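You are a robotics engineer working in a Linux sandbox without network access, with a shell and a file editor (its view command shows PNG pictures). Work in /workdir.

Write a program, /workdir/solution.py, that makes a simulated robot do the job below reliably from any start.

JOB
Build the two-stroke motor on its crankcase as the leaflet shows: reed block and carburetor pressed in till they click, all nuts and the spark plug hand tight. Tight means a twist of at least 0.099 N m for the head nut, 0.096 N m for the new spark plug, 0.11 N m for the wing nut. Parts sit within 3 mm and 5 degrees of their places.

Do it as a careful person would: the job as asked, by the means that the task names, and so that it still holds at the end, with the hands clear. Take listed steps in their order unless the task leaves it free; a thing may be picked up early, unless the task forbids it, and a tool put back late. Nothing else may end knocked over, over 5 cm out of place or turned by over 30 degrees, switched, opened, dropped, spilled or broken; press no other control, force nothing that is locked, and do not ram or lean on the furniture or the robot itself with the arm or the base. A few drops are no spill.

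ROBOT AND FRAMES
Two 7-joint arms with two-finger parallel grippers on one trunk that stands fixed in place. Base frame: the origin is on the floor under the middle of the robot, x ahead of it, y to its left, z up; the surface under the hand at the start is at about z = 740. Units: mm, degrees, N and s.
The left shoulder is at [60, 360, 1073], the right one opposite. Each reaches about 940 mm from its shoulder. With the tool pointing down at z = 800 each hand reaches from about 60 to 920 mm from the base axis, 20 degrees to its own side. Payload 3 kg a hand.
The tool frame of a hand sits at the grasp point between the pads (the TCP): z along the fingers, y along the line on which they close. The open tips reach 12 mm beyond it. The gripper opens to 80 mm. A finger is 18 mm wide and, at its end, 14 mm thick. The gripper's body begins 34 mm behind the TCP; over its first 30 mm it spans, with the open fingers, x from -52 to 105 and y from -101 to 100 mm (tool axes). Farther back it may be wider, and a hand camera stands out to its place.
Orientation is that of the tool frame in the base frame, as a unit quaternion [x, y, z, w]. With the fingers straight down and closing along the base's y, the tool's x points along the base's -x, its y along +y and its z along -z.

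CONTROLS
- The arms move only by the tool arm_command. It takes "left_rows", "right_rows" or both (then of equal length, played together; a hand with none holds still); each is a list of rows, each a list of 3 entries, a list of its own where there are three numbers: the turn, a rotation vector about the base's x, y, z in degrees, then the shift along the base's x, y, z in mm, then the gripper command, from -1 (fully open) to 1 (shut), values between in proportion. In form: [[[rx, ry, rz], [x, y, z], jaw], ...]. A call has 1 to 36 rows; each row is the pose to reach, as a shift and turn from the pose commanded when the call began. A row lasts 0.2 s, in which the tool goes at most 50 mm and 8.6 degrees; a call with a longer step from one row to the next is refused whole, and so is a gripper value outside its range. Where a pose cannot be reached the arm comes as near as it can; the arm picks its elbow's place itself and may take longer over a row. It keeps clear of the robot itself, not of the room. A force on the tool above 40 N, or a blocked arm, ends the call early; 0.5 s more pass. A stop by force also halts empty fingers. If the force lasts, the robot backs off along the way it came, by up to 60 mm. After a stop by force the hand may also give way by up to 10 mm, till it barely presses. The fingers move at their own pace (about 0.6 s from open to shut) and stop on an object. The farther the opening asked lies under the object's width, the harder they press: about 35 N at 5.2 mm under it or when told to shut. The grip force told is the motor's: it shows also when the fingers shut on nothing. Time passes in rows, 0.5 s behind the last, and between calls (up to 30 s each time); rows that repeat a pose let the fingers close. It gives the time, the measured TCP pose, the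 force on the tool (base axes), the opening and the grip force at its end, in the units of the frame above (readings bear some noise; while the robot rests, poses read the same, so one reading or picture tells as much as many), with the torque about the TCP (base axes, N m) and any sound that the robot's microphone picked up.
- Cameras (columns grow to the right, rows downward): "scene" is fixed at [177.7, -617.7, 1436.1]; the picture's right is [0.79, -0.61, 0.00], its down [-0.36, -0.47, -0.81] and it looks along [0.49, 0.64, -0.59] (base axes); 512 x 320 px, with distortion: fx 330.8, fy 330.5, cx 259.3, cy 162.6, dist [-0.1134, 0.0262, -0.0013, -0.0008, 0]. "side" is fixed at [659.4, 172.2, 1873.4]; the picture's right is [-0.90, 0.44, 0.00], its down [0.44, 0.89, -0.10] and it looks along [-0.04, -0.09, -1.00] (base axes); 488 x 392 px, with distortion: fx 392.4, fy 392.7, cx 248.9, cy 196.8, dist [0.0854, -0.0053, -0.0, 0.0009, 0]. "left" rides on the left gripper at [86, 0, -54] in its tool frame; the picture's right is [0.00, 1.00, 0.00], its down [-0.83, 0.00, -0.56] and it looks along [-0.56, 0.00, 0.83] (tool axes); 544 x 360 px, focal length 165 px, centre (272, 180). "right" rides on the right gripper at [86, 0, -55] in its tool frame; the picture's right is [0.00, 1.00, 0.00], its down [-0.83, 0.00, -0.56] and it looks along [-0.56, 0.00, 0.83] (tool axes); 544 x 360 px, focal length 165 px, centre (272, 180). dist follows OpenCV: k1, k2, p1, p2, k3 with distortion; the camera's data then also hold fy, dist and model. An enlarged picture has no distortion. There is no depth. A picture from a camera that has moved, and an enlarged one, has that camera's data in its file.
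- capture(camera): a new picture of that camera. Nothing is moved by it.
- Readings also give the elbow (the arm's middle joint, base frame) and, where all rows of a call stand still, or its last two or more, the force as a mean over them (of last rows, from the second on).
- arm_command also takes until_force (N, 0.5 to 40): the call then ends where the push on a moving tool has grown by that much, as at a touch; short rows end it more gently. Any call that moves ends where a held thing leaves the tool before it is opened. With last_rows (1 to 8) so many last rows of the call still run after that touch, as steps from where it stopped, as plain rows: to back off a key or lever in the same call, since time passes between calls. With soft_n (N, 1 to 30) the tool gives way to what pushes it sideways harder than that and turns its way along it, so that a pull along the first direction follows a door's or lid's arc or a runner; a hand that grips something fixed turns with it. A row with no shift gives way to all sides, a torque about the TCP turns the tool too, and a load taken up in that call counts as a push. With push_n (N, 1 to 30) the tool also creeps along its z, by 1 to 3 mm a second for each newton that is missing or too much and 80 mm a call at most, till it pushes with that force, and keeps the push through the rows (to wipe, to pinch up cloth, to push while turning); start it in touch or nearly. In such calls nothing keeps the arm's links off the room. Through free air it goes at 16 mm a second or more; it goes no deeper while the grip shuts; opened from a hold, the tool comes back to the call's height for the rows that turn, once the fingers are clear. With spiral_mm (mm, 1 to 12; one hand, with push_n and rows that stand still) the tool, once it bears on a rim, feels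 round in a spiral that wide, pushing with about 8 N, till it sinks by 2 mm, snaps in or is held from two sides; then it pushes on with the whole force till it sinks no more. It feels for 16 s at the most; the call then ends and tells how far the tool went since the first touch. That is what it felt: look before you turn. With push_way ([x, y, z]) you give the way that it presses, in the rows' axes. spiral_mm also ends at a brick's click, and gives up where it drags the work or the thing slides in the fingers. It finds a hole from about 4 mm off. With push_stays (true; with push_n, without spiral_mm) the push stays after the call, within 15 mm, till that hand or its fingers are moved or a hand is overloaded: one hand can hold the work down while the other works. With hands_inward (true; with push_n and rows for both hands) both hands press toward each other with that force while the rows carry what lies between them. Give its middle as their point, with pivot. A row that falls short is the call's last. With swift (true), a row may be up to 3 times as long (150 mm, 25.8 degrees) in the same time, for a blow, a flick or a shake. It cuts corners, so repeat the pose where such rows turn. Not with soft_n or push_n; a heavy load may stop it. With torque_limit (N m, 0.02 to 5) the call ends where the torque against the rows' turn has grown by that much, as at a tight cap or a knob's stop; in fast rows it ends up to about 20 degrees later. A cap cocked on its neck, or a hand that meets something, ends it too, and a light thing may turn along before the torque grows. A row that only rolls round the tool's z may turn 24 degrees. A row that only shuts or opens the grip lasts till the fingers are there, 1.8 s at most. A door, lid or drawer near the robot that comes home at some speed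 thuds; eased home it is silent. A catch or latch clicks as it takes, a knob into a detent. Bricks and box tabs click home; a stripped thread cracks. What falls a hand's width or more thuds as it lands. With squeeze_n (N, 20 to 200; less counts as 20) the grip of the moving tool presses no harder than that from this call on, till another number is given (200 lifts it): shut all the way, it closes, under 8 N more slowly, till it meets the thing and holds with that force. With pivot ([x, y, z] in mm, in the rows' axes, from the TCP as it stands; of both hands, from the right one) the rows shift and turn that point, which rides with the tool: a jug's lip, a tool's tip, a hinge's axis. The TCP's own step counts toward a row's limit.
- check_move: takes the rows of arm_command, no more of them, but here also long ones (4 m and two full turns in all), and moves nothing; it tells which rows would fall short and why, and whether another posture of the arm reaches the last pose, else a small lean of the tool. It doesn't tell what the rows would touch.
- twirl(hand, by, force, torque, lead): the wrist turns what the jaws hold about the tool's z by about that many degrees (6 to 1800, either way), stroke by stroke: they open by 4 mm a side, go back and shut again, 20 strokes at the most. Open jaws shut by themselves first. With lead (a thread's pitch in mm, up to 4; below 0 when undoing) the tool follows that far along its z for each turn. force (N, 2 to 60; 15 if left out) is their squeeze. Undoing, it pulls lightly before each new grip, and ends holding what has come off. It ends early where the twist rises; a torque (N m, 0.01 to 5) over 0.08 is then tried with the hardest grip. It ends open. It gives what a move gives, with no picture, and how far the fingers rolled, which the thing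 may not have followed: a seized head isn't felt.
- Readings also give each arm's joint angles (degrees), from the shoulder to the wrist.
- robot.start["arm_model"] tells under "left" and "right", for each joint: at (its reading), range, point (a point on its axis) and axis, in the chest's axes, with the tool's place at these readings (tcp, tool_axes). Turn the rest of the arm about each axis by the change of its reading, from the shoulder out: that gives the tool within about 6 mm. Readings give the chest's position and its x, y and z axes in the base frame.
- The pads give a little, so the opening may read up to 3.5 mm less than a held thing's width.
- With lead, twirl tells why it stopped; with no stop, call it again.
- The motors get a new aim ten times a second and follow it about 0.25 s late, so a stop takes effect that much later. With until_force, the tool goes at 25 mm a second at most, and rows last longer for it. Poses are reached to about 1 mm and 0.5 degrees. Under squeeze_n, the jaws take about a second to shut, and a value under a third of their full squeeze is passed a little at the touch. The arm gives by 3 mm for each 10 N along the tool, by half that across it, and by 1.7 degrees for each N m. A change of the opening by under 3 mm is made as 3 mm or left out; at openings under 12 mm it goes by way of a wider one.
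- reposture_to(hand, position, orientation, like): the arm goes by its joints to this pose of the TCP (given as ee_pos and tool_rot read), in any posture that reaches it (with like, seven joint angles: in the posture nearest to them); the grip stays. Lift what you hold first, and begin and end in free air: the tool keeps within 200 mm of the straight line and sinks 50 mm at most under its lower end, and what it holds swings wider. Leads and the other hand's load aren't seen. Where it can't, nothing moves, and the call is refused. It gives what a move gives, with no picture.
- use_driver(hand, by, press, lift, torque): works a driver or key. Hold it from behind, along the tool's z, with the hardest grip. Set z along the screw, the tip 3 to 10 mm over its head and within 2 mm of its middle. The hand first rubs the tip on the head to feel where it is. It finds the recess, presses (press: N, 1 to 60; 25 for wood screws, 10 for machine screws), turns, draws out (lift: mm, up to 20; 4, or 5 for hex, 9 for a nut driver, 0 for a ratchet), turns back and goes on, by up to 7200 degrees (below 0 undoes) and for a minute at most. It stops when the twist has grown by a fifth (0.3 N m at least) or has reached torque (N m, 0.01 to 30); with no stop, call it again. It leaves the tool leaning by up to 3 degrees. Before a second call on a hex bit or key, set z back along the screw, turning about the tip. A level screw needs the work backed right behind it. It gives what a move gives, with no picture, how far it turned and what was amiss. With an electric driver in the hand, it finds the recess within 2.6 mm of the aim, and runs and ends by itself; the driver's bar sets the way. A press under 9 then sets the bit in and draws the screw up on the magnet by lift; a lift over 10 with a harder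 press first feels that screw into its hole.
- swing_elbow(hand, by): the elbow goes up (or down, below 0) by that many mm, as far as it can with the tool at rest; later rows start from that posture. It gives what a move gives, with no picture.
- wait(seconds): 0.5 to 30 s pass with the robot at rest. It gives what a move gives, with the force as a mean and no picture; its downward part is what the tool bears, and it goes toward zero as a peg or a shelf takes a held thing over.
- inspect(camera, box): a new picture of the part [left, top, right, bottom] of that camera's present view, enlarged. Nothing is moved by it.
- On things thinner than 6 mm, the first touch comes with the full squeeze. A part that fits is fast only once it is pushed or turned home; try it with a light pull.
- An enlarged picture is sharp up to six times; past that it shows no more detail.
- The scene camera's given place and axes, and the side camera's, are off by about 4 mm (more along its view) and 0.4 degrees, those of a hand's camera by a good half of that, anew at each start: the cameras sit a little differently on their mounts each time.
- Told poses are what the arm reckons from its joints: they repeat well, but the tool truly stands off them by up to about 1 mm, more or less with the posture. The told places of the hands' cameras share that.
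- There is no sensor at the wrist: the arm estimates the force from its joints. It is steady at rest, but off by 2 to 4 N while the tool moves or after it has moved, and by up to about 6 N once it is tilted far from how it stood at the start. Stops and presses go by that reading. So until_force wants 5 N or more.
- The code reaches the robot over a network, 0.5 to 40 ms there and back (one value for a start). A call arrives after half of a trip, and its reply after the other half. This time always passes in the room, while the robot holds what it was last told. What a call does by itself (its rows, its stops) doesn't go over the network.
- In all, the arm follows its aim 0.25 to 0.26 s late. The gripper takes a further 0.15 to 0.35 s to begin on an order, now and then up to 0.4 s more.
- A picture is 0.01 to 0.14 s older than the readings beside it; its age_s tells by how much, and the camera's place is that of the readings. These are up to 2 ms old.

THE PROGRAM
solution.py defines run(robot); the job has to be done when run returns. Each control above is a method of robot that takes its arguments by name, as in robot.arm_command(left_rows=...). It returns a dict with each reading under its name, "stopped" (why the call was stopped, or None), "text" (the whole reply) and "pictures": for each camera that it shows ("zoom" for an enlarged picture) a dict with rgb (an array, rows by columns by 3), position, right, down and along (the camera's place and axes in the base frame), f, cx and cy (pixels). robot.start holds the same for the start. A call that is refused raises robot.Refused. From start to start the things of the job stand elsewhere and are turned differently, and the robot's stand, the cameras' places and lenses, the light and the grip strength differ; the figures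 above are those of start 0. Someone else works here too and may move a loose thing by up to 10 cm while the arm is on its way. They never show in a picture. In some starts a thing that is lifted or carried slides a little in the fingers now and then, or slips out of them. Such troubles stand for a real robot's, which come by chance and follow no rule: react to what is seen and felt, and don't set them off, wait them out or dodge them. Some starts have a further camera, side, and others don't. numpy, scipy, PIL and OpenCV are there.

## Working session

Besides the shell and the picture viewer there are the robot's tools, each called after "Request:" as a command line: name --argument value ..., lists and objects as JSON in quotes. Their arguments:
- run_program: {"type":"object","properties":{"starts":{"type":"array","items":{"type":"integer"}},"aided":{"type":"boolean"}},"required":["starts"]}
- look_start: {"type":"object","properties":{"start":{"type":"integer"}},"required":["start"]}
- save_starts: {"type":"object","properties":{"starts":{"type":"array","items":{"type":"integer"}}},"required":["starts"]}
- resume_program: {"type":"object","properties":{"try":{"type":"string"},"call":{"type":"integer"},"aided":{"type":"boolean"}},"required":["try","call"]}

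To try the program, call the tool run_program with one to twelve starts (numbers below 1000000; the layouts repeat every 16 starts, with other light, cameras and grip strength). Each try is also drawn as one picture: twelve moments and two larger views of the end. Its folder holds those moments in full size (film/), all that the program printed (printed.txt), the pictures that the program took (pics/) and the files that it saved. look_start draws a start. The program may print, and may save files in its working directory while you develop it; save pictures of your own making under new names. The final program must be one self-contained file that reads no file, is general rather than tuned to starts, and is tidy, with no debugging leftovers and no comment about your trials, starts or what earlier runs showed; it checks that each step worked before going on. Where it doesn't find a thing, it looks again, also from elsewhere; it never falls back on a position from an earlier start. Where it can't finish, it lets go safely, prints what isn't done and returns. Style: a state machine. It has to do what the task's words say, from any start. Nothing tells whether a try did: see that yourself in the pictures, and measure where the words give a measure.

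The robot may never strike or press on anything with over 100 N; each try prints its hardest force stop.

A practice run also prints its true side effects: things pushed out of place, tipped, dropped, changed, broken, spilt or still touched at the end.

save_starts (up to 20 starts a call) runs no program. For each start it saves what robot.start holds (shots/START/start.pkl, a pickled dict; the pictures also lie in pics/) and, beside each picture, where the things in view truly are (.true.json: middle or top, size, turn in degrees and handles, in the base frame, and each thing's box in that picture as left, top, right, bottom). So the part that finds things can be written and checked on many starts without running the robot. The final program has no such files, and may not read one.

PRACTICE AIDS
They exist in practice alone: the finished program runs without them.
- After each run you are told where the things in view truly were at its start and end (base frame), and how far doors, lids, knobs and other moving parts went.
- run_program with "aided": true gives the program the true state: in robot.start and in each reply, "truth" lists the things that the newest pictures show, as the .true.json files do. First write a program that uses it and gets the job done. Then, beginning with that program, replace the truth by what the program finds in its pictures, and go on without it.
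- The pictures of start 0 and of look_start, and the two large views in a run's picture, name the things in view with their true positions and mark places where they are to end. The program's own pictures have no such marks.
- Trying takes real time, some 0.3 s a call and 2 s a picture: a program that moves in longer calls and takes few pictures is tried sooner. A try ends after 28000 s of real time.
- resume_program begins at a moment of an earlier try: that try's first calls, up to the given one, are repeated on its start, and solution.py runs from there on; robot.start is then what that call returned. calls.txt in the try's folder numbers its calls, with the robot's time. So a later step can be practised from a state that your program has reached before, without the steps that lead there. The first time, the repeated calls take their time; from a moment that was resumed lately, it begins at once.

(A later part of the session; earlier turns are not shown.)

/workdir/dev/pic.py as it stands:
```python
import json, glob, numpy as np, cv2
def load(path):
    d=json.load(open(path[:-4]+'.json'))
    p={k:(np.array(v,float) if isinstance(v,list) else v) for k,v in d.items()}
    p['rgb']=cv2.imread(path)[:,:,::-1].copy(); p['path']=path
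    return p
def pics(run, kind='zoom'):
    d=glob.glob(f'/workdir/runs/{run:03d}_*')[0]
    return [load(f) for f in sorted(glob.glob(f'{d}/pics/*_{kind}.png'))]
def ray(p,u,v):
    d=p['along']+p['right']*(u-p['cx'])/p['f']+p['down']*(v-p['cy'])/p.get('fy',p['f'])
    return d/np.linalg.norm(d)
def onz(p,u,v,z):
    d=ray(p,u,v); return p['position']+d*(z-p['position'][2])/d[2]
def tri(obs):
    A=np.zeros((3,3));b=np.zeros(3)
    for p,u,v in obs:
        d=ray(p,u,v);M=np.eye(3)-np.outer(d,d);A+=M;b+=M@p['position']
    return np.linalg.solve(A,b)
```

View /workdir/pics/m.png

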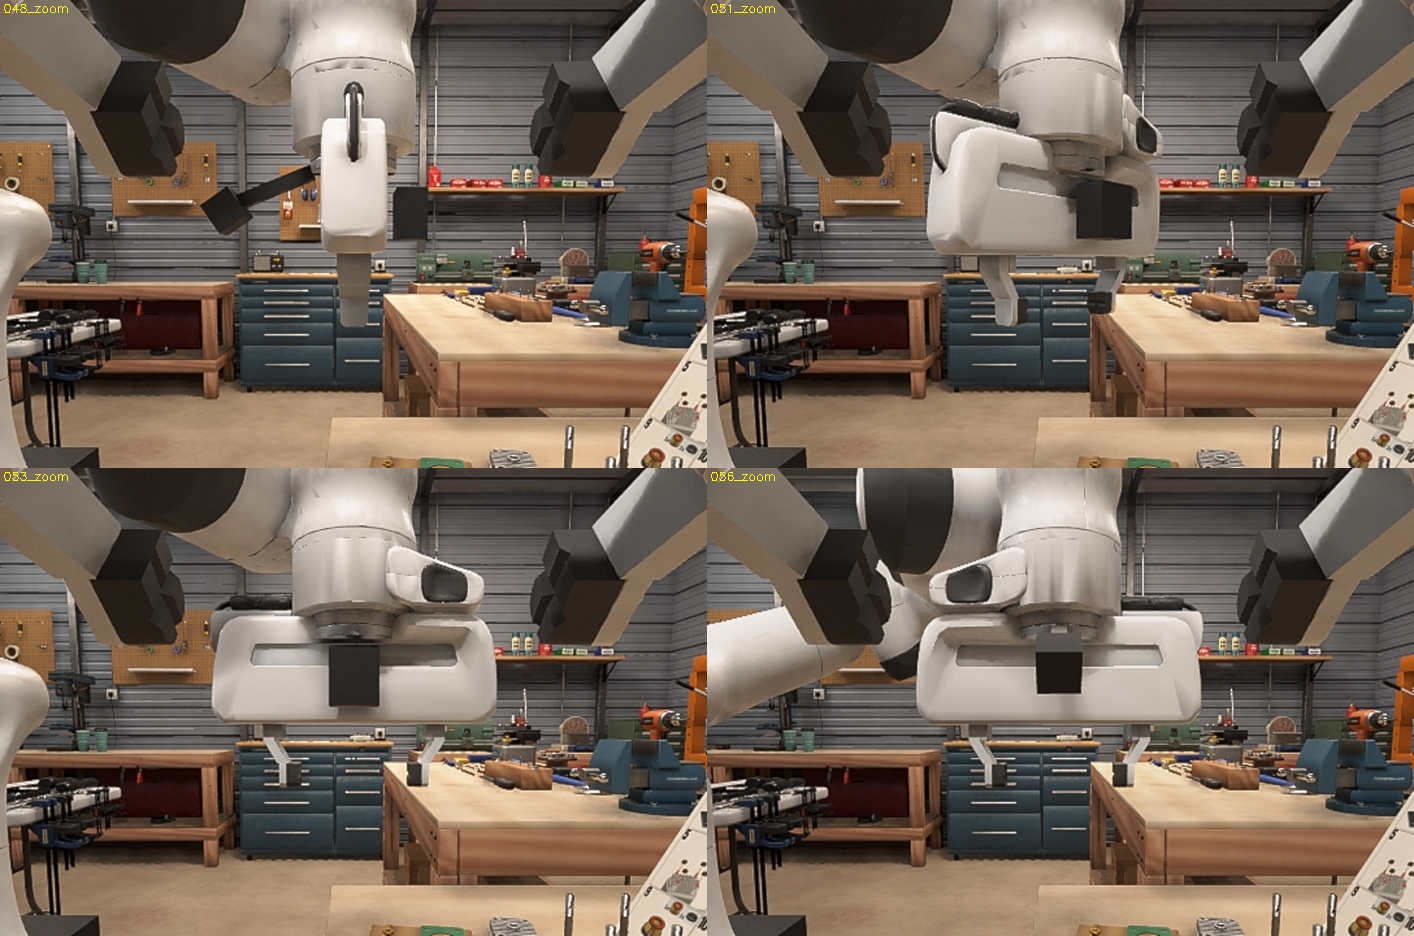

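```bash
cd /workdir; cat > dev/p1_geo.py <<'EOF'
import itertools
import math

import cv2
import numpy as np
from scipy.spatial.transform import Rotation

UP = np.array([0.0, 0.0, 1.0])


# ---------------------------------------------------------------- frames

def frame(shift=(0, 0, 0), yaw=0.0, pitch=0.0, roll=0.0):
    """A 4 x 4 pose from a place and turns (degrees) about z, then the new y, then the new x."""
    pose = np.eye(4)
    pose[:3, :3] = Rotation.from_euler("ZYX", [yaw, pitch, roll], degrees=True).as_matrix()
    pose[:3, 3] = shift
    return pose


def inverse(pose):
    out = np.eye(4)
    out[:3, :3] = pose[:3, :3].T
    out[:3, 3] = -pose[:3, :3].T @ pose[:3, 3]
    return out


def apply(pose, points):
    return np.asarray(points, float) @ pose[:3, :3].T + pose[:3, 3]


def shifted(pose, by):
    out = pose.copy()
    out[:3, 3] += by
    return out


def nudged(pose, step):
    """The pose shifted by step[:3] and turned in place by the rotation vector step[3:] (radians)."""
    out = shifted(pose, step[:3])
    out[:3, :3] = Rotation.from_rotvec(step[3:]).as_matrix() @ pose[:3, :3]
    return out


def turn_between(start, end):
    """The rotation vector (degrees, outer axes) that turns one pose into the other."""
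    return Rotation.from_matrix(end[:3, :3] @ start[:3, :3].T).as_rotvec(degrees=True)


def yaw_of(pose):
    return math.degrees(math.atan2(pose[1, 0], pose[0, 0]))


def tilt_of(pose):
    return math.degrees(math.acos(min(1.0, max(-1.0, pose[2, 2]))))


def wrapped(angle, period=360.0):
    return (angle + period / 2) % period - period / 2


def norm(vector):
    return float(np.linalg.norm(vector))


def unit(vectors):
    return vectors / np.maximum(np.linalg.norm(vectors, axis=-1, keepdims=True), 1e-9)


# ---------------------------------------------------------------- shapes

class Solid:
    """An upright prism whose outline is a rectangle with round corners; a disc is all corner."""

    def __init__(self, half_x, half_y, corner, low, high, at=(0, 0), pose=None):
        self.half = np.array([half_x, half_y, (high - low) / 2], float)
        self.corner = corner
        self.pose = frame((at[0], at[1], (low + high) / 2))
        if pose is not None:
            self.pose = pose @ self.pose

    def placed(self, pose):
        return Solid(*self.half[:2], self.corner, -self.half[2], self.half[2], pose=pose @ self.pose)

    def distance(self, points):
        """Signed distance of points from the surface."""
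        local = np.abs(apply(inverse(self.pose), points)) - self.half
        flat = local[..., :2] + self.corner
        across = np.linalg.norm(np.maximum(flat, 0), axis=-1) + np.minimum(flat.max(-1), 0) - self.corner
        both = np.stack([across, local[..., 2]], -1)
        return np.linalg.norm(np.maximum(both, 0), axis=-1) + np.minimum(both.max(-1), 0)

    def hides(self, points, eye):
        """Which of the points lie behind this solid as seen from the eye."""
        to_local = inverse(self.pose)
        start = apply(to_local, points)
        way = apply(to_local, eye) - start
        way[np.abs(way) < 1e-9] = 1e-9
        ends = np.stack([(-self.half - start) / way, (self.half - start) / way])
        enter, leave = np.maximum(ends.min(0).max(1), 0), np.minimum(ends.max(0).min(1), 1)
        hidden = np.zeros(len(start), bool)
        crossing = np.flatnonzero(enter < leave)
        if len(crossing):
            steps = enter[crossing, None] + (leave - enter)[crossing, None] * np.linspace(0.03, 0.97, 9)
            inside = start[crossing, None] + steps[..., None] * way[crossing, None]
            hidden[crossing] = self.distance(apply(self.pose, inside)).min(1) < -0.25
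        return hidden


def disc(radius, low, high, at=(0, 0)):
    return Solid(radius, radius, radius, low, high, at)


def edge_rows(points, tangents, radius=0.0):
    """Edge samples as rows: place, tangent and, for the outline of a round rod, its signed radius."""
    return np.column_stack([points, unit(np.asarray(tangents, float)), np.full(len(points), radius)])


def ring(radius, z, at=(0, 0), count=None):
    angles = np.linspace(0, 2 * np.pi, count or int(14 + 1.6 * radius), endpoint=False)
    cos, sin = np.cos(angles), np.sin(angles)
    return edge_rows(np.column_stack([at[0] + radius * cos, at[1] + radius * sin, np.full_like(cos, z)]),
                     np.column_stack([-sin, cos, 0 * cos]))


def line(start, end, count, radius=0.0):
    start, end = np.array(start, float), np.array(end, float)
    steps = (np.arange(count)[:, None] + 0.5) / count
    return edge_rows(start + steps * (end - start), np.tile(end - start, (count, 1)), radius)


def rod(radius, low, high, at=(0, 0), count=6):
    return np.vstack([line((*at, low), (*at, high), count, side * radius) for side in (-1, 1)])


def rectangle(half_x, half_y, corner, z, at=(0, 0), count=12):
    (x, y), sides = at, []
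    for side in (-1, 1):
        sides.append(line((x - half_x + corner, y + side * half_y, z), (x + half_x - corner, y + side * half_y, z), count))
        sides.append(line((x + side * half_x, y - half_y + corner, z), (x + side * half_x, y + half_y - corner, z), count))
    return np.vstack(sides)


def hexagon_corners(flats, z):
    angles = np.radians(30 + 60 * np.arange(7))
    return np.column_stack([np.cos(angles), np.sin(angles), 0 * angles]) * flats / math.sqrt(3) + z * UP


def hexagon(flats, z, count=5):
    corners = hexagon_corners(flats, z)
    return np.vstack([line(0.9 * a + 0.1 * b, 0.1 * a + 0.9 * b, count) for a, b in zip(corners, corners[1:])])


def moved_edges(edges, pose):
    return np.column_stack([apply(pose, edges[:, :3]), edges[:, 3:6] @ pose[:3, :3].T, edges[:, 6]])
EOF
cat > dev/p2_view.py <<'EOF'


# ---------------------------------------------------------------- pictures

class View:
    """A hand camera's picture, its corrected pose and the edge fields that shapes are matched against."""

    def __init__(self, picture, correction):
        axes = np.column_stack([picture["right"], picture["down"], picture["along"]])
        self.told = np.eye(4)
        self.told[:3, :3] = Rotation.from_matrix(axes).as_matrix()
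        self.told[:3, 3] = picture["position"]
        self.pose = self.told @ correction
        self.focal = float(picture["f"])
        self.centre = np.array([picture["cx"], picture["cy"]], float) - 0.5
        self.rgb = np.asarray(picture["rgb"], np.float32)[..., :3]
        self.size = np.array(self.rgb.shape[1::-1])
        self.blockers = []
        mix = np.array([[0.3, 0.5, 0.2], [1.2, -1.2, 0.0], [0.6, 0.6, -1.2]], np.float32)
        self.tones = cv2.GaussianBlur(np.log(self.rgb + 25) @ mix.T, (0, 0), 0.8)
        self.tones[..., 1:] = cv2.GaussianBlur(self.tones[..., 1:], (0, 0), 0.8)
        self.grain = float(np.median(np.linalg.norm(self.tones[:, 2:] - self.tones[:, :-2], axis=-1))) / 2 + 0.001
        self.fields = {}

    @property
    def eye(self):
        return self.pose[:3, 3]

    def project(self, points):
        local = apply(inverse(self.pose), points)
        return self.centre + self.focal * local[..., :2] / np.maximum(local[..., 2:], 1.0)

    def shows(self, points, blockers=(), border=4):
        pixels = self.project(points)
        seen = np.all((pixels > border) & (pixels < self.size - 1 - border), axis=-1)
        for solid in itertools.chain(self.blockers, blockers):
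            if seen.any():
                seen[seen] = ~solid.hides(points[seen], self.eye)
        return seen

    def outline(self, edges):
        """Where edge samples lie as seen from here: places, pixels and the edges' normals in the picture."""
        points, tangents, radius = edges[:, :3], edges[:, 3:6], edges[:, 6:]
        side = np.cross(tangents, points - self.eye)
        share = np.minimum(np.abs(radius) / np.maximum(np.linalg.norm(side, axis=1, keepdims=True), 1e-6), 0.9)
        toward = unit(np.cross(tangents, side))
        points = points + radius * np.sqrt(1 - share ** 2) * unit(side) + np.abs(radius) * share * toward
        pixels = self.project(points)
        along = unit(self.project(points + 0.1 * tangents) - pixels)
        return points, pixels, np.column_stack([-along[:, 1], along[:, 0]])

    def field(self, blur):
        """Per pixel, how clearly an edge runs there and which way, as a complex number of the doubled angle."""
        if blur not in self.fields:
            self.fields[blur] = edge_field(self.tones, blur)
        return self.fields[blur]

    def colour(self, points):
        return sample(self.rgb, self.project(points)[None])[0]

    def nearest_edges(self, pixels, normals, reach):
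        """For each sample the offset along its normal to the likeliest edge, and that edge's weight."""
        steps = np.arange(-2 * reach - 1.5, 2 * reach + 1.6, 0.5)
        along = np.column_stack([normals[:, 1], -normals[:, 0]])
        spots = pixels[:, None] + steps[None, :, None] * normals[:, None]
        profile = sum(sample(self.tones, spots + side * along[:, None]) for side in (-2, -1, 0, 1, 2)) / 5
        slope = np.linalg.norm(profile[:, 2:] - profile[:, :-2], axis=-1)
        before, middle, after = slope[:, :-2], slope[:, 1:-1], slope[:, 2:]
        peaks = np.where((middle >= before) & (middle > after), middle, 0)
        best = np.argmax(np.sqrt(peaks) * np.exp(-0.5 * (steps[2:-2] / reach) ** 2), axis=1)
        a, b, c, peak = (values[np.arange(len(best)), best] for values in (before, middle, after, peaks))
        offset = steps[2:-2][best] + 0.25 * np.clip((a - c) / np.minimum(a - 2 * b + c, -1e-9), -2, 2)
        return offset, peak ** 2 / (peak ** 2 + (2.5 * self.grain + 0.004) ** 2)


def sample(image, pixels):
    pixels = np.clip(pixels, -1e4, 1e4).astype(np.float32)
    return cv2.remap(image, pixels[..., 0], pixels[..., 1], cv2.INTER_LINEAR, borderMode=cv2.BORDER_REPLICATE)


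def edge_field(tones, blur):
    smooth = cv2.GaussianBlur(tones, (0, 0), 0.6 * blur)
    dx = cv2.Sobel(smooth, cv2.CV_32F, 1, 0, scale=0.125)
    dy = cv2.Sobel(smooth, cv2.CV_32F, 0, 1, scale=0.125)
    parts = np.stack([(dx * dx - dy * dy).sum(-1), (2 * dx * dy).sum(-1), (dx * dx + dy * dy).sum(-1)], -1)
    parts = cv2.GaussianBlur(parts, (0, 0), 0.6 * blur)
    floor = 6 * float(np.percentile(parts[..., 2], 35)) + (0.012 / blur) ** 2
    around = cv2.GaussianBlur(parts[..., 2], (0, 0), 2.5 * blur)
    return parts[..., :2] / (parts[..., 2:] + 0.35 * around[..., None] + floor)


def doubled(normals):
    return np.stack([normals[..., 0] ** 2 - normals[..., 1] ** 2, 2 * normals[..., 0] * normals[..., 1]], -1)
EOF
cat > dev/measure.py <<'EOF'
# dev tool: fit shape parameters, poses and the camera correction over many views
import sys; sys.path.insert(0,'/workdir/dev')
exec(open('/workdir/dev/p1_geo.py').read()); exec(open('/workdir/dev/p2_view.py').read())
from pic import *
from scipy.optimize import least_squares
np.set_printoptions(precision=2,suppress=True,linewidth=180)
def corr(d): return nudged(np.eye(4), np.r_[d[:3], np.radians(d[3:6])])
def draw(v, edges, solids=(), scale=2, img=None, col=(0,255,0)):
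    im = cv2.resize(v.rgb[:,:,::-1].astype(np.uint8),None,fx=scale,fy=scale,interpolation=cv2.INTER_CUBIC) if img is None else img
    P,px,n = v.outline(edges); ok=v.shows(P,solids)
    for q in px[ok]: cv2.circle(im,tuple(np.round(((q+.5)*scale-.5)*16).astype(int)),16,col,-1,cv2.LINE_AA,4)
    return im
def sheet(ims, out, cols=2, flip=True):
    ims=[i[::-1,::-1] if flip else i for i in ims]
    while len(ims)%cols: ims.append(np.zeros_like(ims[0]))
    cv2.imwrite(out,np.vstack([np.hstack(ims[i:i+cols]) for i in range(0,len(ims),cols)]))
def bundle(views, build, par, free, cal, cal_free=False, reaches=(10,7,5,3,2,2), per_view=0.15, quiet=False, kin=None):
    """build(par)->(edges, solids) in part frame; par has x,y,z,yaw"""
    par=dict(par); cal=np.array(cal,float); off=np.zeros((len(views),3))
    def unpack(x):
        p=dict(par); p.update(zip(free,x[:len(free)])); k=len(free)
        c=x[k:k+6] if cal_free else cal
        return p,c,x[k+6:].reshape(-1,3)
    def world(p):
        e,s=build(p); T=frame((p['x'],p['y'],p['z']),p['yaw'],p.get('pitch',0),p.get('roll',0)); return moved_edges(e,T),[q.placed(T) for q in s]
    def setv(c,o):
        K=corr(c)
        for v,d in zip(views,o): v.pose=shifted(v.told@K,d)
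    x=np.r_[[par[k] for k in free],cal,off.ravel()]
    for reach in reaches:
        p,c,o=unpack(x); setv(c,o); E,S=world(p); obs=[]
        for v in views:
            P,px,n=v.outline(E); ok=np.flatnonzero(v.shows(P,S))
            d,w=v.nearest_edges(px[ok],n[ok],reach); obs.append((ok,px[ok]+d[:,None]*n[ok],n[ok],np.sqrt(w)))
        def res(x, split=False):
            p,c,o=unpack(x); setv(c,o); E,_=world(p); r=[]
            for v,(ok,q,n,w) in zip(views,obs):
                e=((v.outline(E[ok])[1]-q)*n).sum(1)
                s=max(reach/3,.6)
                r.append(e if split else w*np.sign(e)*s*np.sqrt(np.log1p((e/s)**2))/1.0)
            if split: return r
            return np.concatenate(r+[o.ravel()/per_view*2, x[len(free):len(free)+6]/np.array([3,3,3,.3,.3,.3])*2, (x[:len(free)]-[par[k] for k in free])*0.01])
        x=least_squares(res,x,max_nfev=8,x_scale='jac').x
    r=res(x,True); p,c,o=unpack(x)
    if not quiet:
        print({k:round(float(p[k]),2) for k in free}); print(' cal',c,' med res',np.array([np.median(np.abs(e)) for e in r]), 'offs',np.linalg.norm(o,axis=1))
    E,S=world(p)
    return p,c,E,S
EOF
cat > dev/m1.py <<'EOF'
exec(open('/workdir/dev/measure.py').read())
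Z=pics(5)
V=lambda idx:[View(Z[i],np.eye(4)) for i in idx]
def gasket(p):
    e=[rectangle(p['hx'],p['hy'],7,2),ring(p['rb'],2)]+[ring(p['rh'],2,(a*p['sx'],b*p['sy']),16) for a in(-1,1) for b in(-1,1)]
    return np.vstack(e),[]
vs=V(range(7))
par=dict(x=676,y=365,z=760,yaw=-98,hx=39,hy=29,rb=18.5,rh=3.6,sx=28,sy=20)
p,c,E,S=bundle(vs,gasket,par,list(par),np.zeros(6),True,reaches=(16,12,8,5,3,2,2))
sheet([draw(v,E,S,1.5) for v in vs[:4]],'pics/m.png')
vs=V(range(7,11)); par.update(p); par.update(x=659,y=246)
p,c2,E,S=bundle(vs,gasket,par,list(par),c,False)
EOF
time python3 dev/m1.py
```

```text
Traceback (most recent call last):
  File "/workdir/dev/m1.py", line 9, in <module>
    p,c,E,S=bundle(vs,gasket,par,list(par),np.zeros(6),True,reaches=(16,12,8,5,3,2,2))
            ~~~~~~^^^^^^^^^^^^^^^^^^^^^^^^^^^^^^^^^^^^^^^^^^^^^^^^^^^^^^^^^^^^^^^^^^^^
  File "<string>", line 43, in bundle
  File "<string>", line 38, in res
IndexError: index 154 is out of bounds for axis 0 with size 154

real	0m1.248s
user	0m1.150s
sys	0m0.189s
```

View /workdir/pics/m.png

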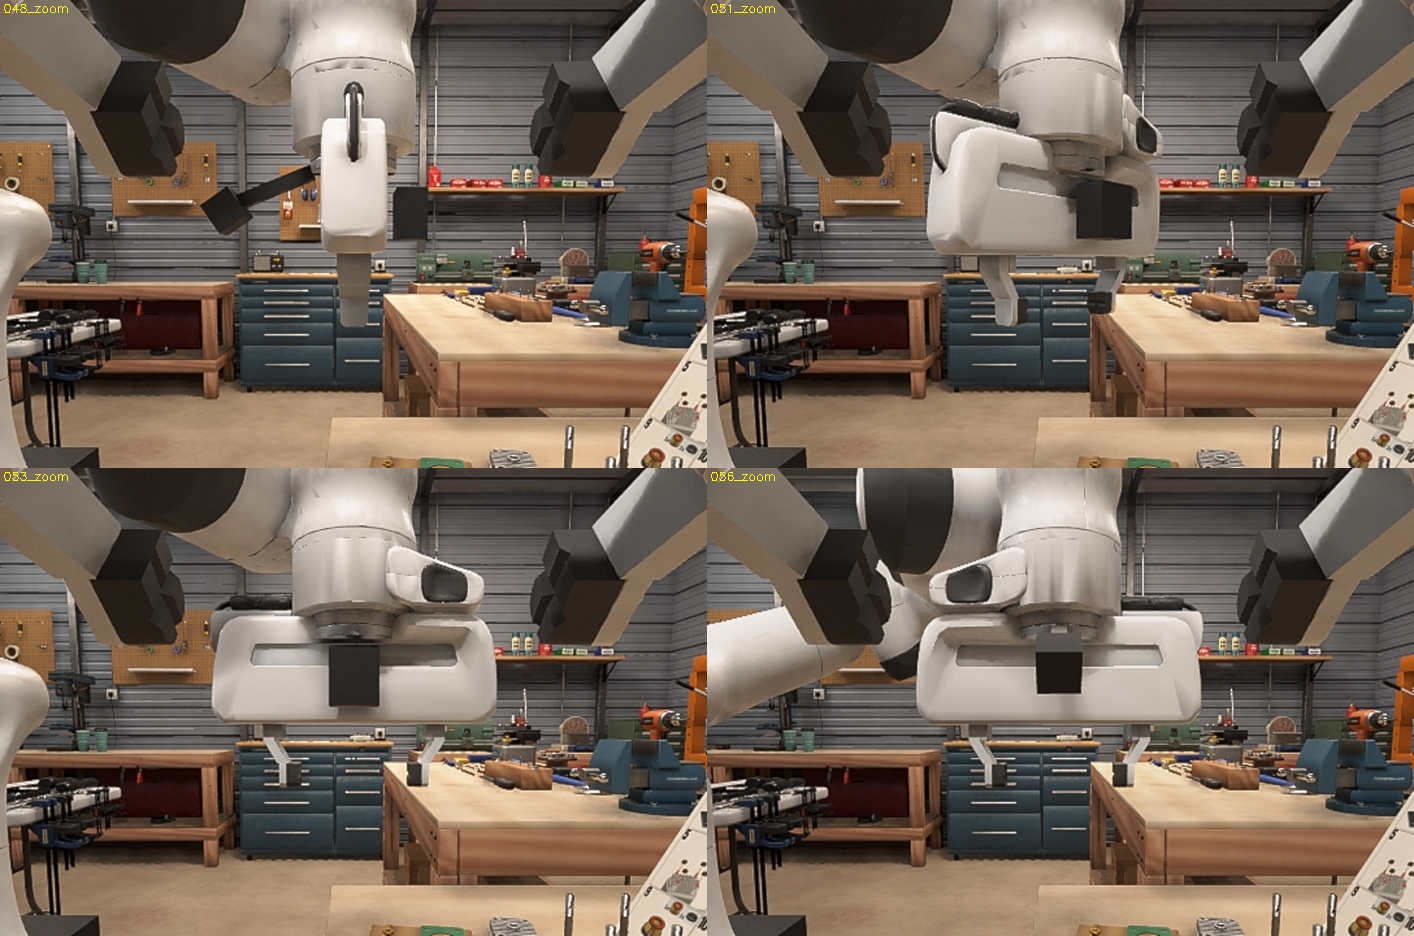

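```bash
cd /workdir; python3 - <<'EOF'
s=open('dev/p1_geo.py').read()
i=s.index('def edge_rows')
s=s[:i]+'''def edge_rows(points, tangents, radius=0.0):
    """Edge samples as rows: place, tangent, the side it is seen from (zero for all) and a rod's signed radius."""
    count = len(points)
    return np.column_stack([points, unit(tangents), np.zeros((count, 3)), np.full(count, radius)])


def ring(radius, z, at=(0, 0), count=24):
    angles = np.linspace(0, 2 * np.pi, count, endpoint=False)
    cos, sin = np.cos(angles), np.sin(angles)
    return edge_rows(np.column_stack([at[0] + radius * cos, at[1] + radius * sin, np.full(count, z)]),
                     np.column_stack([-sin, cos, 0 * cos]))


def line(start, end, count, radius=0.0):
    start, end = np.array(start, float), np.array(end, float)
    steps = (np.arange(count)[:, None] + 0.5) / count
    return edge_rows(start + steps * (end - start), np.tile(end - start, (count, 1)), radius)


def rod(radius, low, high, at=(0, 0), count=6):
    return np.vstack([line((*at, low), (*at, high), count, side * radius) for side in (-1, 1)])


def polygon(corners, z, trim, count):
    corners = np.column_stack([corners, np.full(len(corners), z)])
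    return np.vstack([line(a + trim * unit(b - a), b - trim * unit(b - a), count)
                      for a, b in zip(corners, np.roll(corners, -1, axis=0))])


def rectangle(half_x, half_y, corner, z, at=(0, 0), count=12):
    return polygon(np.array([(1, 1), (-1, 1), (-1, -1), (1, -1)]) * (half_x, half_y) + at, z, corner, count)


def hexagon_corners(flats):
    angles = np.radians(30 + 60 * np.arange(6))
    return np.column_stack([np.cos(angles), np.sin(angles)]) * flats / math.sqrt(3)


def hexagon(flats, z, count=5):
    return polygon(hexagon_corners(flats), z, 0.06 * flats, count)


def near(edges, side=1):
    """Of a level outline, only the half that lies toward the eye."""
    out = edges.copy()
    out[:, 6:9] = side * np.cross(edges[:, 3:6], UP)
    return out


def far(edges):
    return near(edges, -1)


def moved_edges(edges, pose):
    turn = pose[:3, :3].T
    return np.column_stack([apply(pose, edges[:, :3]), edges[:, 3:6] @ turn, edges[:, 6:9] @ turn, edges[:, 9]])
'''
open('dev/p1_geo.py','w').write(s)
s=open('dev/p2_view.py').read()
s=s.replace("edges[:, 3:6], edges[:, 6:]","edges[:, 3:6], edges[:, 9:]")
s=s.replace('''    def outline(self''','''    def visible(self, edges, blockers=()):
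        facing = np.sum(edges[:, 6:9] * (self.eye - edges[:, :3]), axis=1) >= 0
        facing[facing] = self.shows(self.outline(edges[facing])[0], blockers)
        return facing

    def outline(self''')
open('dev/p2_view.py','w').write(s)
s=open('dev/measure.py').read()
s=s.replace("ok=v.shows(P,solids)","ok=v.visible(edges,solids)").replace("np.flatnonzero(v.shows(P,S))","np.flatnonzero(v.visible(E,S))")
open('dev/measure.py','w').write(s)
EOF
cat > dev/m1.py <<'EOF'
exec(open('/workdir/dev/measure.py').read())
Z=pics(5)
V=lambda idx:[View(Z[i],np.eye(4)) for i in idx]
def gasket(p):
    t=p['t']
    e=[far(rectangle(p['hx'],p['hy'],7,t)),near(rectangle(p['hx'],p['hy'],7,0)),near(ring(p['rb'],t,count=48)),far(ring(p['rb'],0,count=48))]
    e+=[f(ring(p['rh'],z,(a*p['sx'],b*p['sy']),16)) for a in(-1,1) for b in(-1,1) for f,z in((near,t),(far,0))]
    return np.vstack(e),[]
vs=V(range(7))
par=dict(x=676,y=365,z=760,yaw=-98,hx=39,hy=29,rb=18.5,rh=3.6,sx=28,sy=20,t=1.5)
p,c,E,S=bundle(vs,gasket,par,list(par),np.zeros(6),True,reaches=(16,12,8,5,3,2,2))
ims=[draw(v,E,S,1.3) for v in vs[:2]]
for sh in (-0.5,0.5):
    v2=V(range(7))
    for v in v2: v.centre+=sh
    bundle(v2,gasket,p,list(par),c,True,reaches=(3,2,2))
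vs=V(range(7,11)); par.update(p); par.update(x=659,y=246)
p,c2,E,S=bundle(vs,gasket,par,list(par),c,False)
sheet(ims+[draw(v,E,S,1.3) for v in vs[:2]],'pics/m.png')
EOF
time python3 dev/m1.py
```

```text
{'x': 674.86, 'y': 366.02, 'z': 760.56, 'yaw': -98.12, 'hx': 39.09, 'hy': 29.08, 'rb': 18.15, 'rh': 3.35, 'sx': 27.07, 'sy': 19.96, 't': 1.3}
 cal [ 1.71 -0.2  -0.38  0.05 -0.09  0.01]  med res [0.21 0.2  0.25 0.19 0.19 0.2  0.14] offs [0.06 0.05 0.2  0.15 0.09 0.22 0.05]
{'x': 674.87, 'y': 366.02, 'z': 760.57, 'yaw': -98.12, 'hx': 39.08, 'hy': 29.08, 'rb': 18.15, 'rh': 3.35, 'sx': 27.07, 'sy': 19.97, 't': 1.29}
 cal [ 1.6  -0.33 -0.33  0.06 -0.11  0.02]  med res [0.18 0.21 0.25 0.2  0.18 0.22 0.15] offs [0.07 0.05 0.21 0.16 0.09 0.23 0.04]
{'x': 674.85, 'y': 366.04, 'z': 760.56, 'yaw': -98.11, 'hx': 39.1, 'hy': 29.08, 'rb': 18.16, 'rh': 3.35, 'sx': 27.09, 'sy': 19.97, 't': 1.28}
 cal [ 1.84 -0.09 -0.42  0.04 -0.08 -0.01]  med res [0.19 0.23 0.29 0.19 0.18 0.18 0.15] offs [0.06 0.05 0.17 0.15 0.09 0.22 0.05]
{'x': 658.02, 'y': 247.08, 'z': 761.72, 'yaw': -98.15, 'hx': 39.0, 'hy': 29.04, 'rb': 18.07, 'rh': 3.3, 'sx': 26.96, 'sy': 19.89, 't': 0.67}
 cal [ 1.71 -0.2  -0.38  0.05 -0.09  0.01]  med res [0.23 0.5  0.16 0.28] offs [0.16 0.1  0.13 0.21]
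real	0m9.830s
user	0m17.809s
sys	0m0.152s
```

View /workdir/pics/m.png

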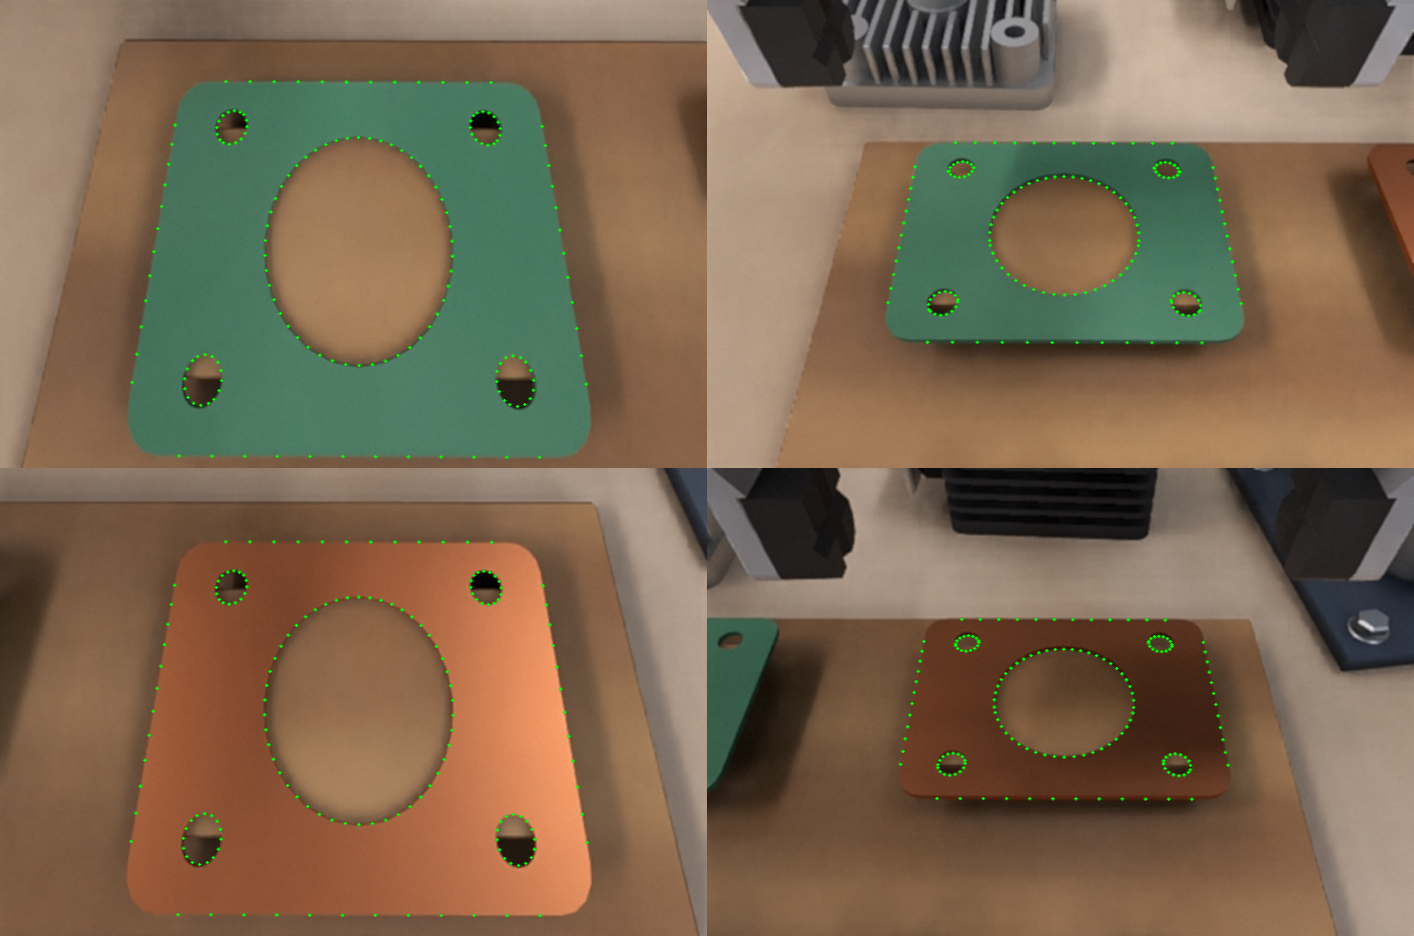

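```bash
cd /workdir; cat > dev/m2.py <<'EOF'
exec(open('/workdir/dev/measure.py').read())
Z=pics(5)
V=lambda idx:[View(Z[i],np.eye(4)) for i in idx]
c=[1.71,-0.2,-0.38,0.05,-0.09,0.01]
ST=[(a*27,b*20) for a in(-1,1) for b in(-1,1)]
ims=[]
def washer(p):
    return np.vstack([far(ring(p['ro'],p['t'])),near(ring(p['ro'],0)),ring(p['ri'],p['t'])]),[]
vs=V(range(11,15)); par=dict(x=591,y=292,z=758.5,yaw=0,ro=7,ri=3.3,t=3.5)
p,_,E,S=bundle(vs,washer,par,['x','y','z','ro','ri','t'],c,reaches=(16,12,8,5,3,2,2)); ims+=[draw(v,E,S,1.2) for v in vs[:2]]
def head(p):
    e=[ring(p['rh'],p['hb'],s,14) for s in ST]+[far(ring(p['rb'],p['hb'],s,20)) for s in ST]+[ring(p['rp'],p['hp'],count=24),ring(p['rq'],p['hp'],count=30)]
    e+=[near(rectangle(39,29,7,0))]
    return np.vstack(e),[]
vs=V(range(15,19)); par=dict(x=775,y=394,z=740.5,yaw=-99,rh=3.3,hb=26,rb=7.5,rp=5,hp=28,rq=10)
p,_,E,S=bundle(vs,head,par,list(par),c,reaches=(12,8,5,3,2,2)); ims+=[draw(v,E,S,1.2) for v in vs[:2]]
def cyl(p):
    e=[ring(p['rh'],p['h'],s,14) for s in ST]+[ring(p['rb'],p['h'],count=40),rectangle(p['hx'],p['hy'],7,p['h'])]
    return np.vstack(e),[]
vs=V(range(19,23)); par=dict(x=782.5,y=233,z=740.5,yaw=-101,rh=3.3,h=52,rb=18,hx=39,hy=29)
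p,_,E,S=bundle(vs,cyl,par,[k for k in par if k!='z'],c,reaches=(12,8,5,3,2,2)); ims+=[draw(v,E,S,1.2) for v in vs[1:3]]
def eng(p):
    e=[rod(p['rs'],5,p['L']-3,(a*p['sx'],b*p['sy']),14) for a in(-1,1) for b in(-1,1)]
    e+=[far(ring(p['rt'],p['L'],s,16)) for s in ST]
    e+=[rectangle(p['dx'],p['dy'],14,0,(p['dc'],0),24),rectangle(p['px'],p['py'],1,0,(p['pc'],0),6),far(ring(p['rp'],p['hp'],count=30)),rod(p['rp2'],3,p['hp']-5,count=6)]
    e+=[rectangle(p['bx'],p['by'],3,p['bz'],(p['bc'],p['bv']),20)]
    return np.vstack(e),[Solid(p['dx'],p['dy'],12,-70,0,(p['dc'],0)),disc(17,0,p['hp']-2)]
vs=V(range(23,27)); par=dict(x=735,y=79.5,z=820.5,yaw=-91,rs=3,L=91,sx=27,sy=20,rt=2.3,dx=91,dy=32,dc=48,px=14,py=11.5,pc=101,rp=16.5,rp2=17.5,hp=30,bx=115,by=60,bz=-74,bc=45,bv=0)
p,_,E,S=bundle(vs,eng,par,list(par),c,reaches=(14,10,8,5,3,2,2)); ims+=[draw(v,E,S,1.2) for v in vs[:3]]
sheet(ims,'pics/m.png',3)
EOF
time python3 dev/m2.py
```

```text
{'x': 591.65, 'y': 291.81, 'z': 758.84, 'ro': 7.22, 'ri': 3.19, 't': 2.81}
 cal [ 1.71 -0.2  -0.38  0.05 -0.09  0.01]  med res [0.18 0.27 0.53 0.72] offs [0.17 0.03 0.17 0.21]
{'x': 775.64, 'y': 394.86, 'z': 738.94, 'yaw': -99.83, 'rh': 3.12, 'hb': 24.71, 'rb': 7.55, 'rp': 5.14, 'hp': 27.81, 'rq': 10.35}
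 cal [ 1.71 -0.2  -0.38  0.05 -0.09  0.01]  med res [0.31 0.49 0.65 1.75] offs [0.21 0.17 0.15 0.25]
{'x': 782.73, 'y': 233.25, 'yaw': -101.14, 'rh': 3.08, 'h': 51.61, 'rb': 17.92, 'hx': 39.09, 'hy': 28.95}
 cal [ 1.71 -0.2  -0.38  0.05 -0.09  0.01]  med res [0.28 0.34 0.19 0.32] offs [0.17 0.12 0.08 0.28]
{'x': 734.2, 'y': 81.45, 'z': 820.77, 'yaw': -89.97, 'rs': 2.63, 'L': 92.39, 'sx': 26.99, 'sy': 20.02, 'rt': 2.11, 'dx': 88.06, 'dy': 33.17, 'dc': 41.9, 'px': 14.17, 'py': 11.19, 'pc': 101.93, 'rp': 15.51, 'rp2': 17.76, 'hp': 33.31, 'bx': 115.38, 'by': 62.11, 'bz': -76.79, 'bc': 40.39, 'bv': 0.13}
 cal [ 1.71 -0.2  -0.38  0.05 -0.09  0.01]  med res [0.22 0.28 0.33 0.42] offs [0.28 0.15 0.05 0.19]
real	0m9.117s
user	0m15.773s
sys	0m0.084s
```

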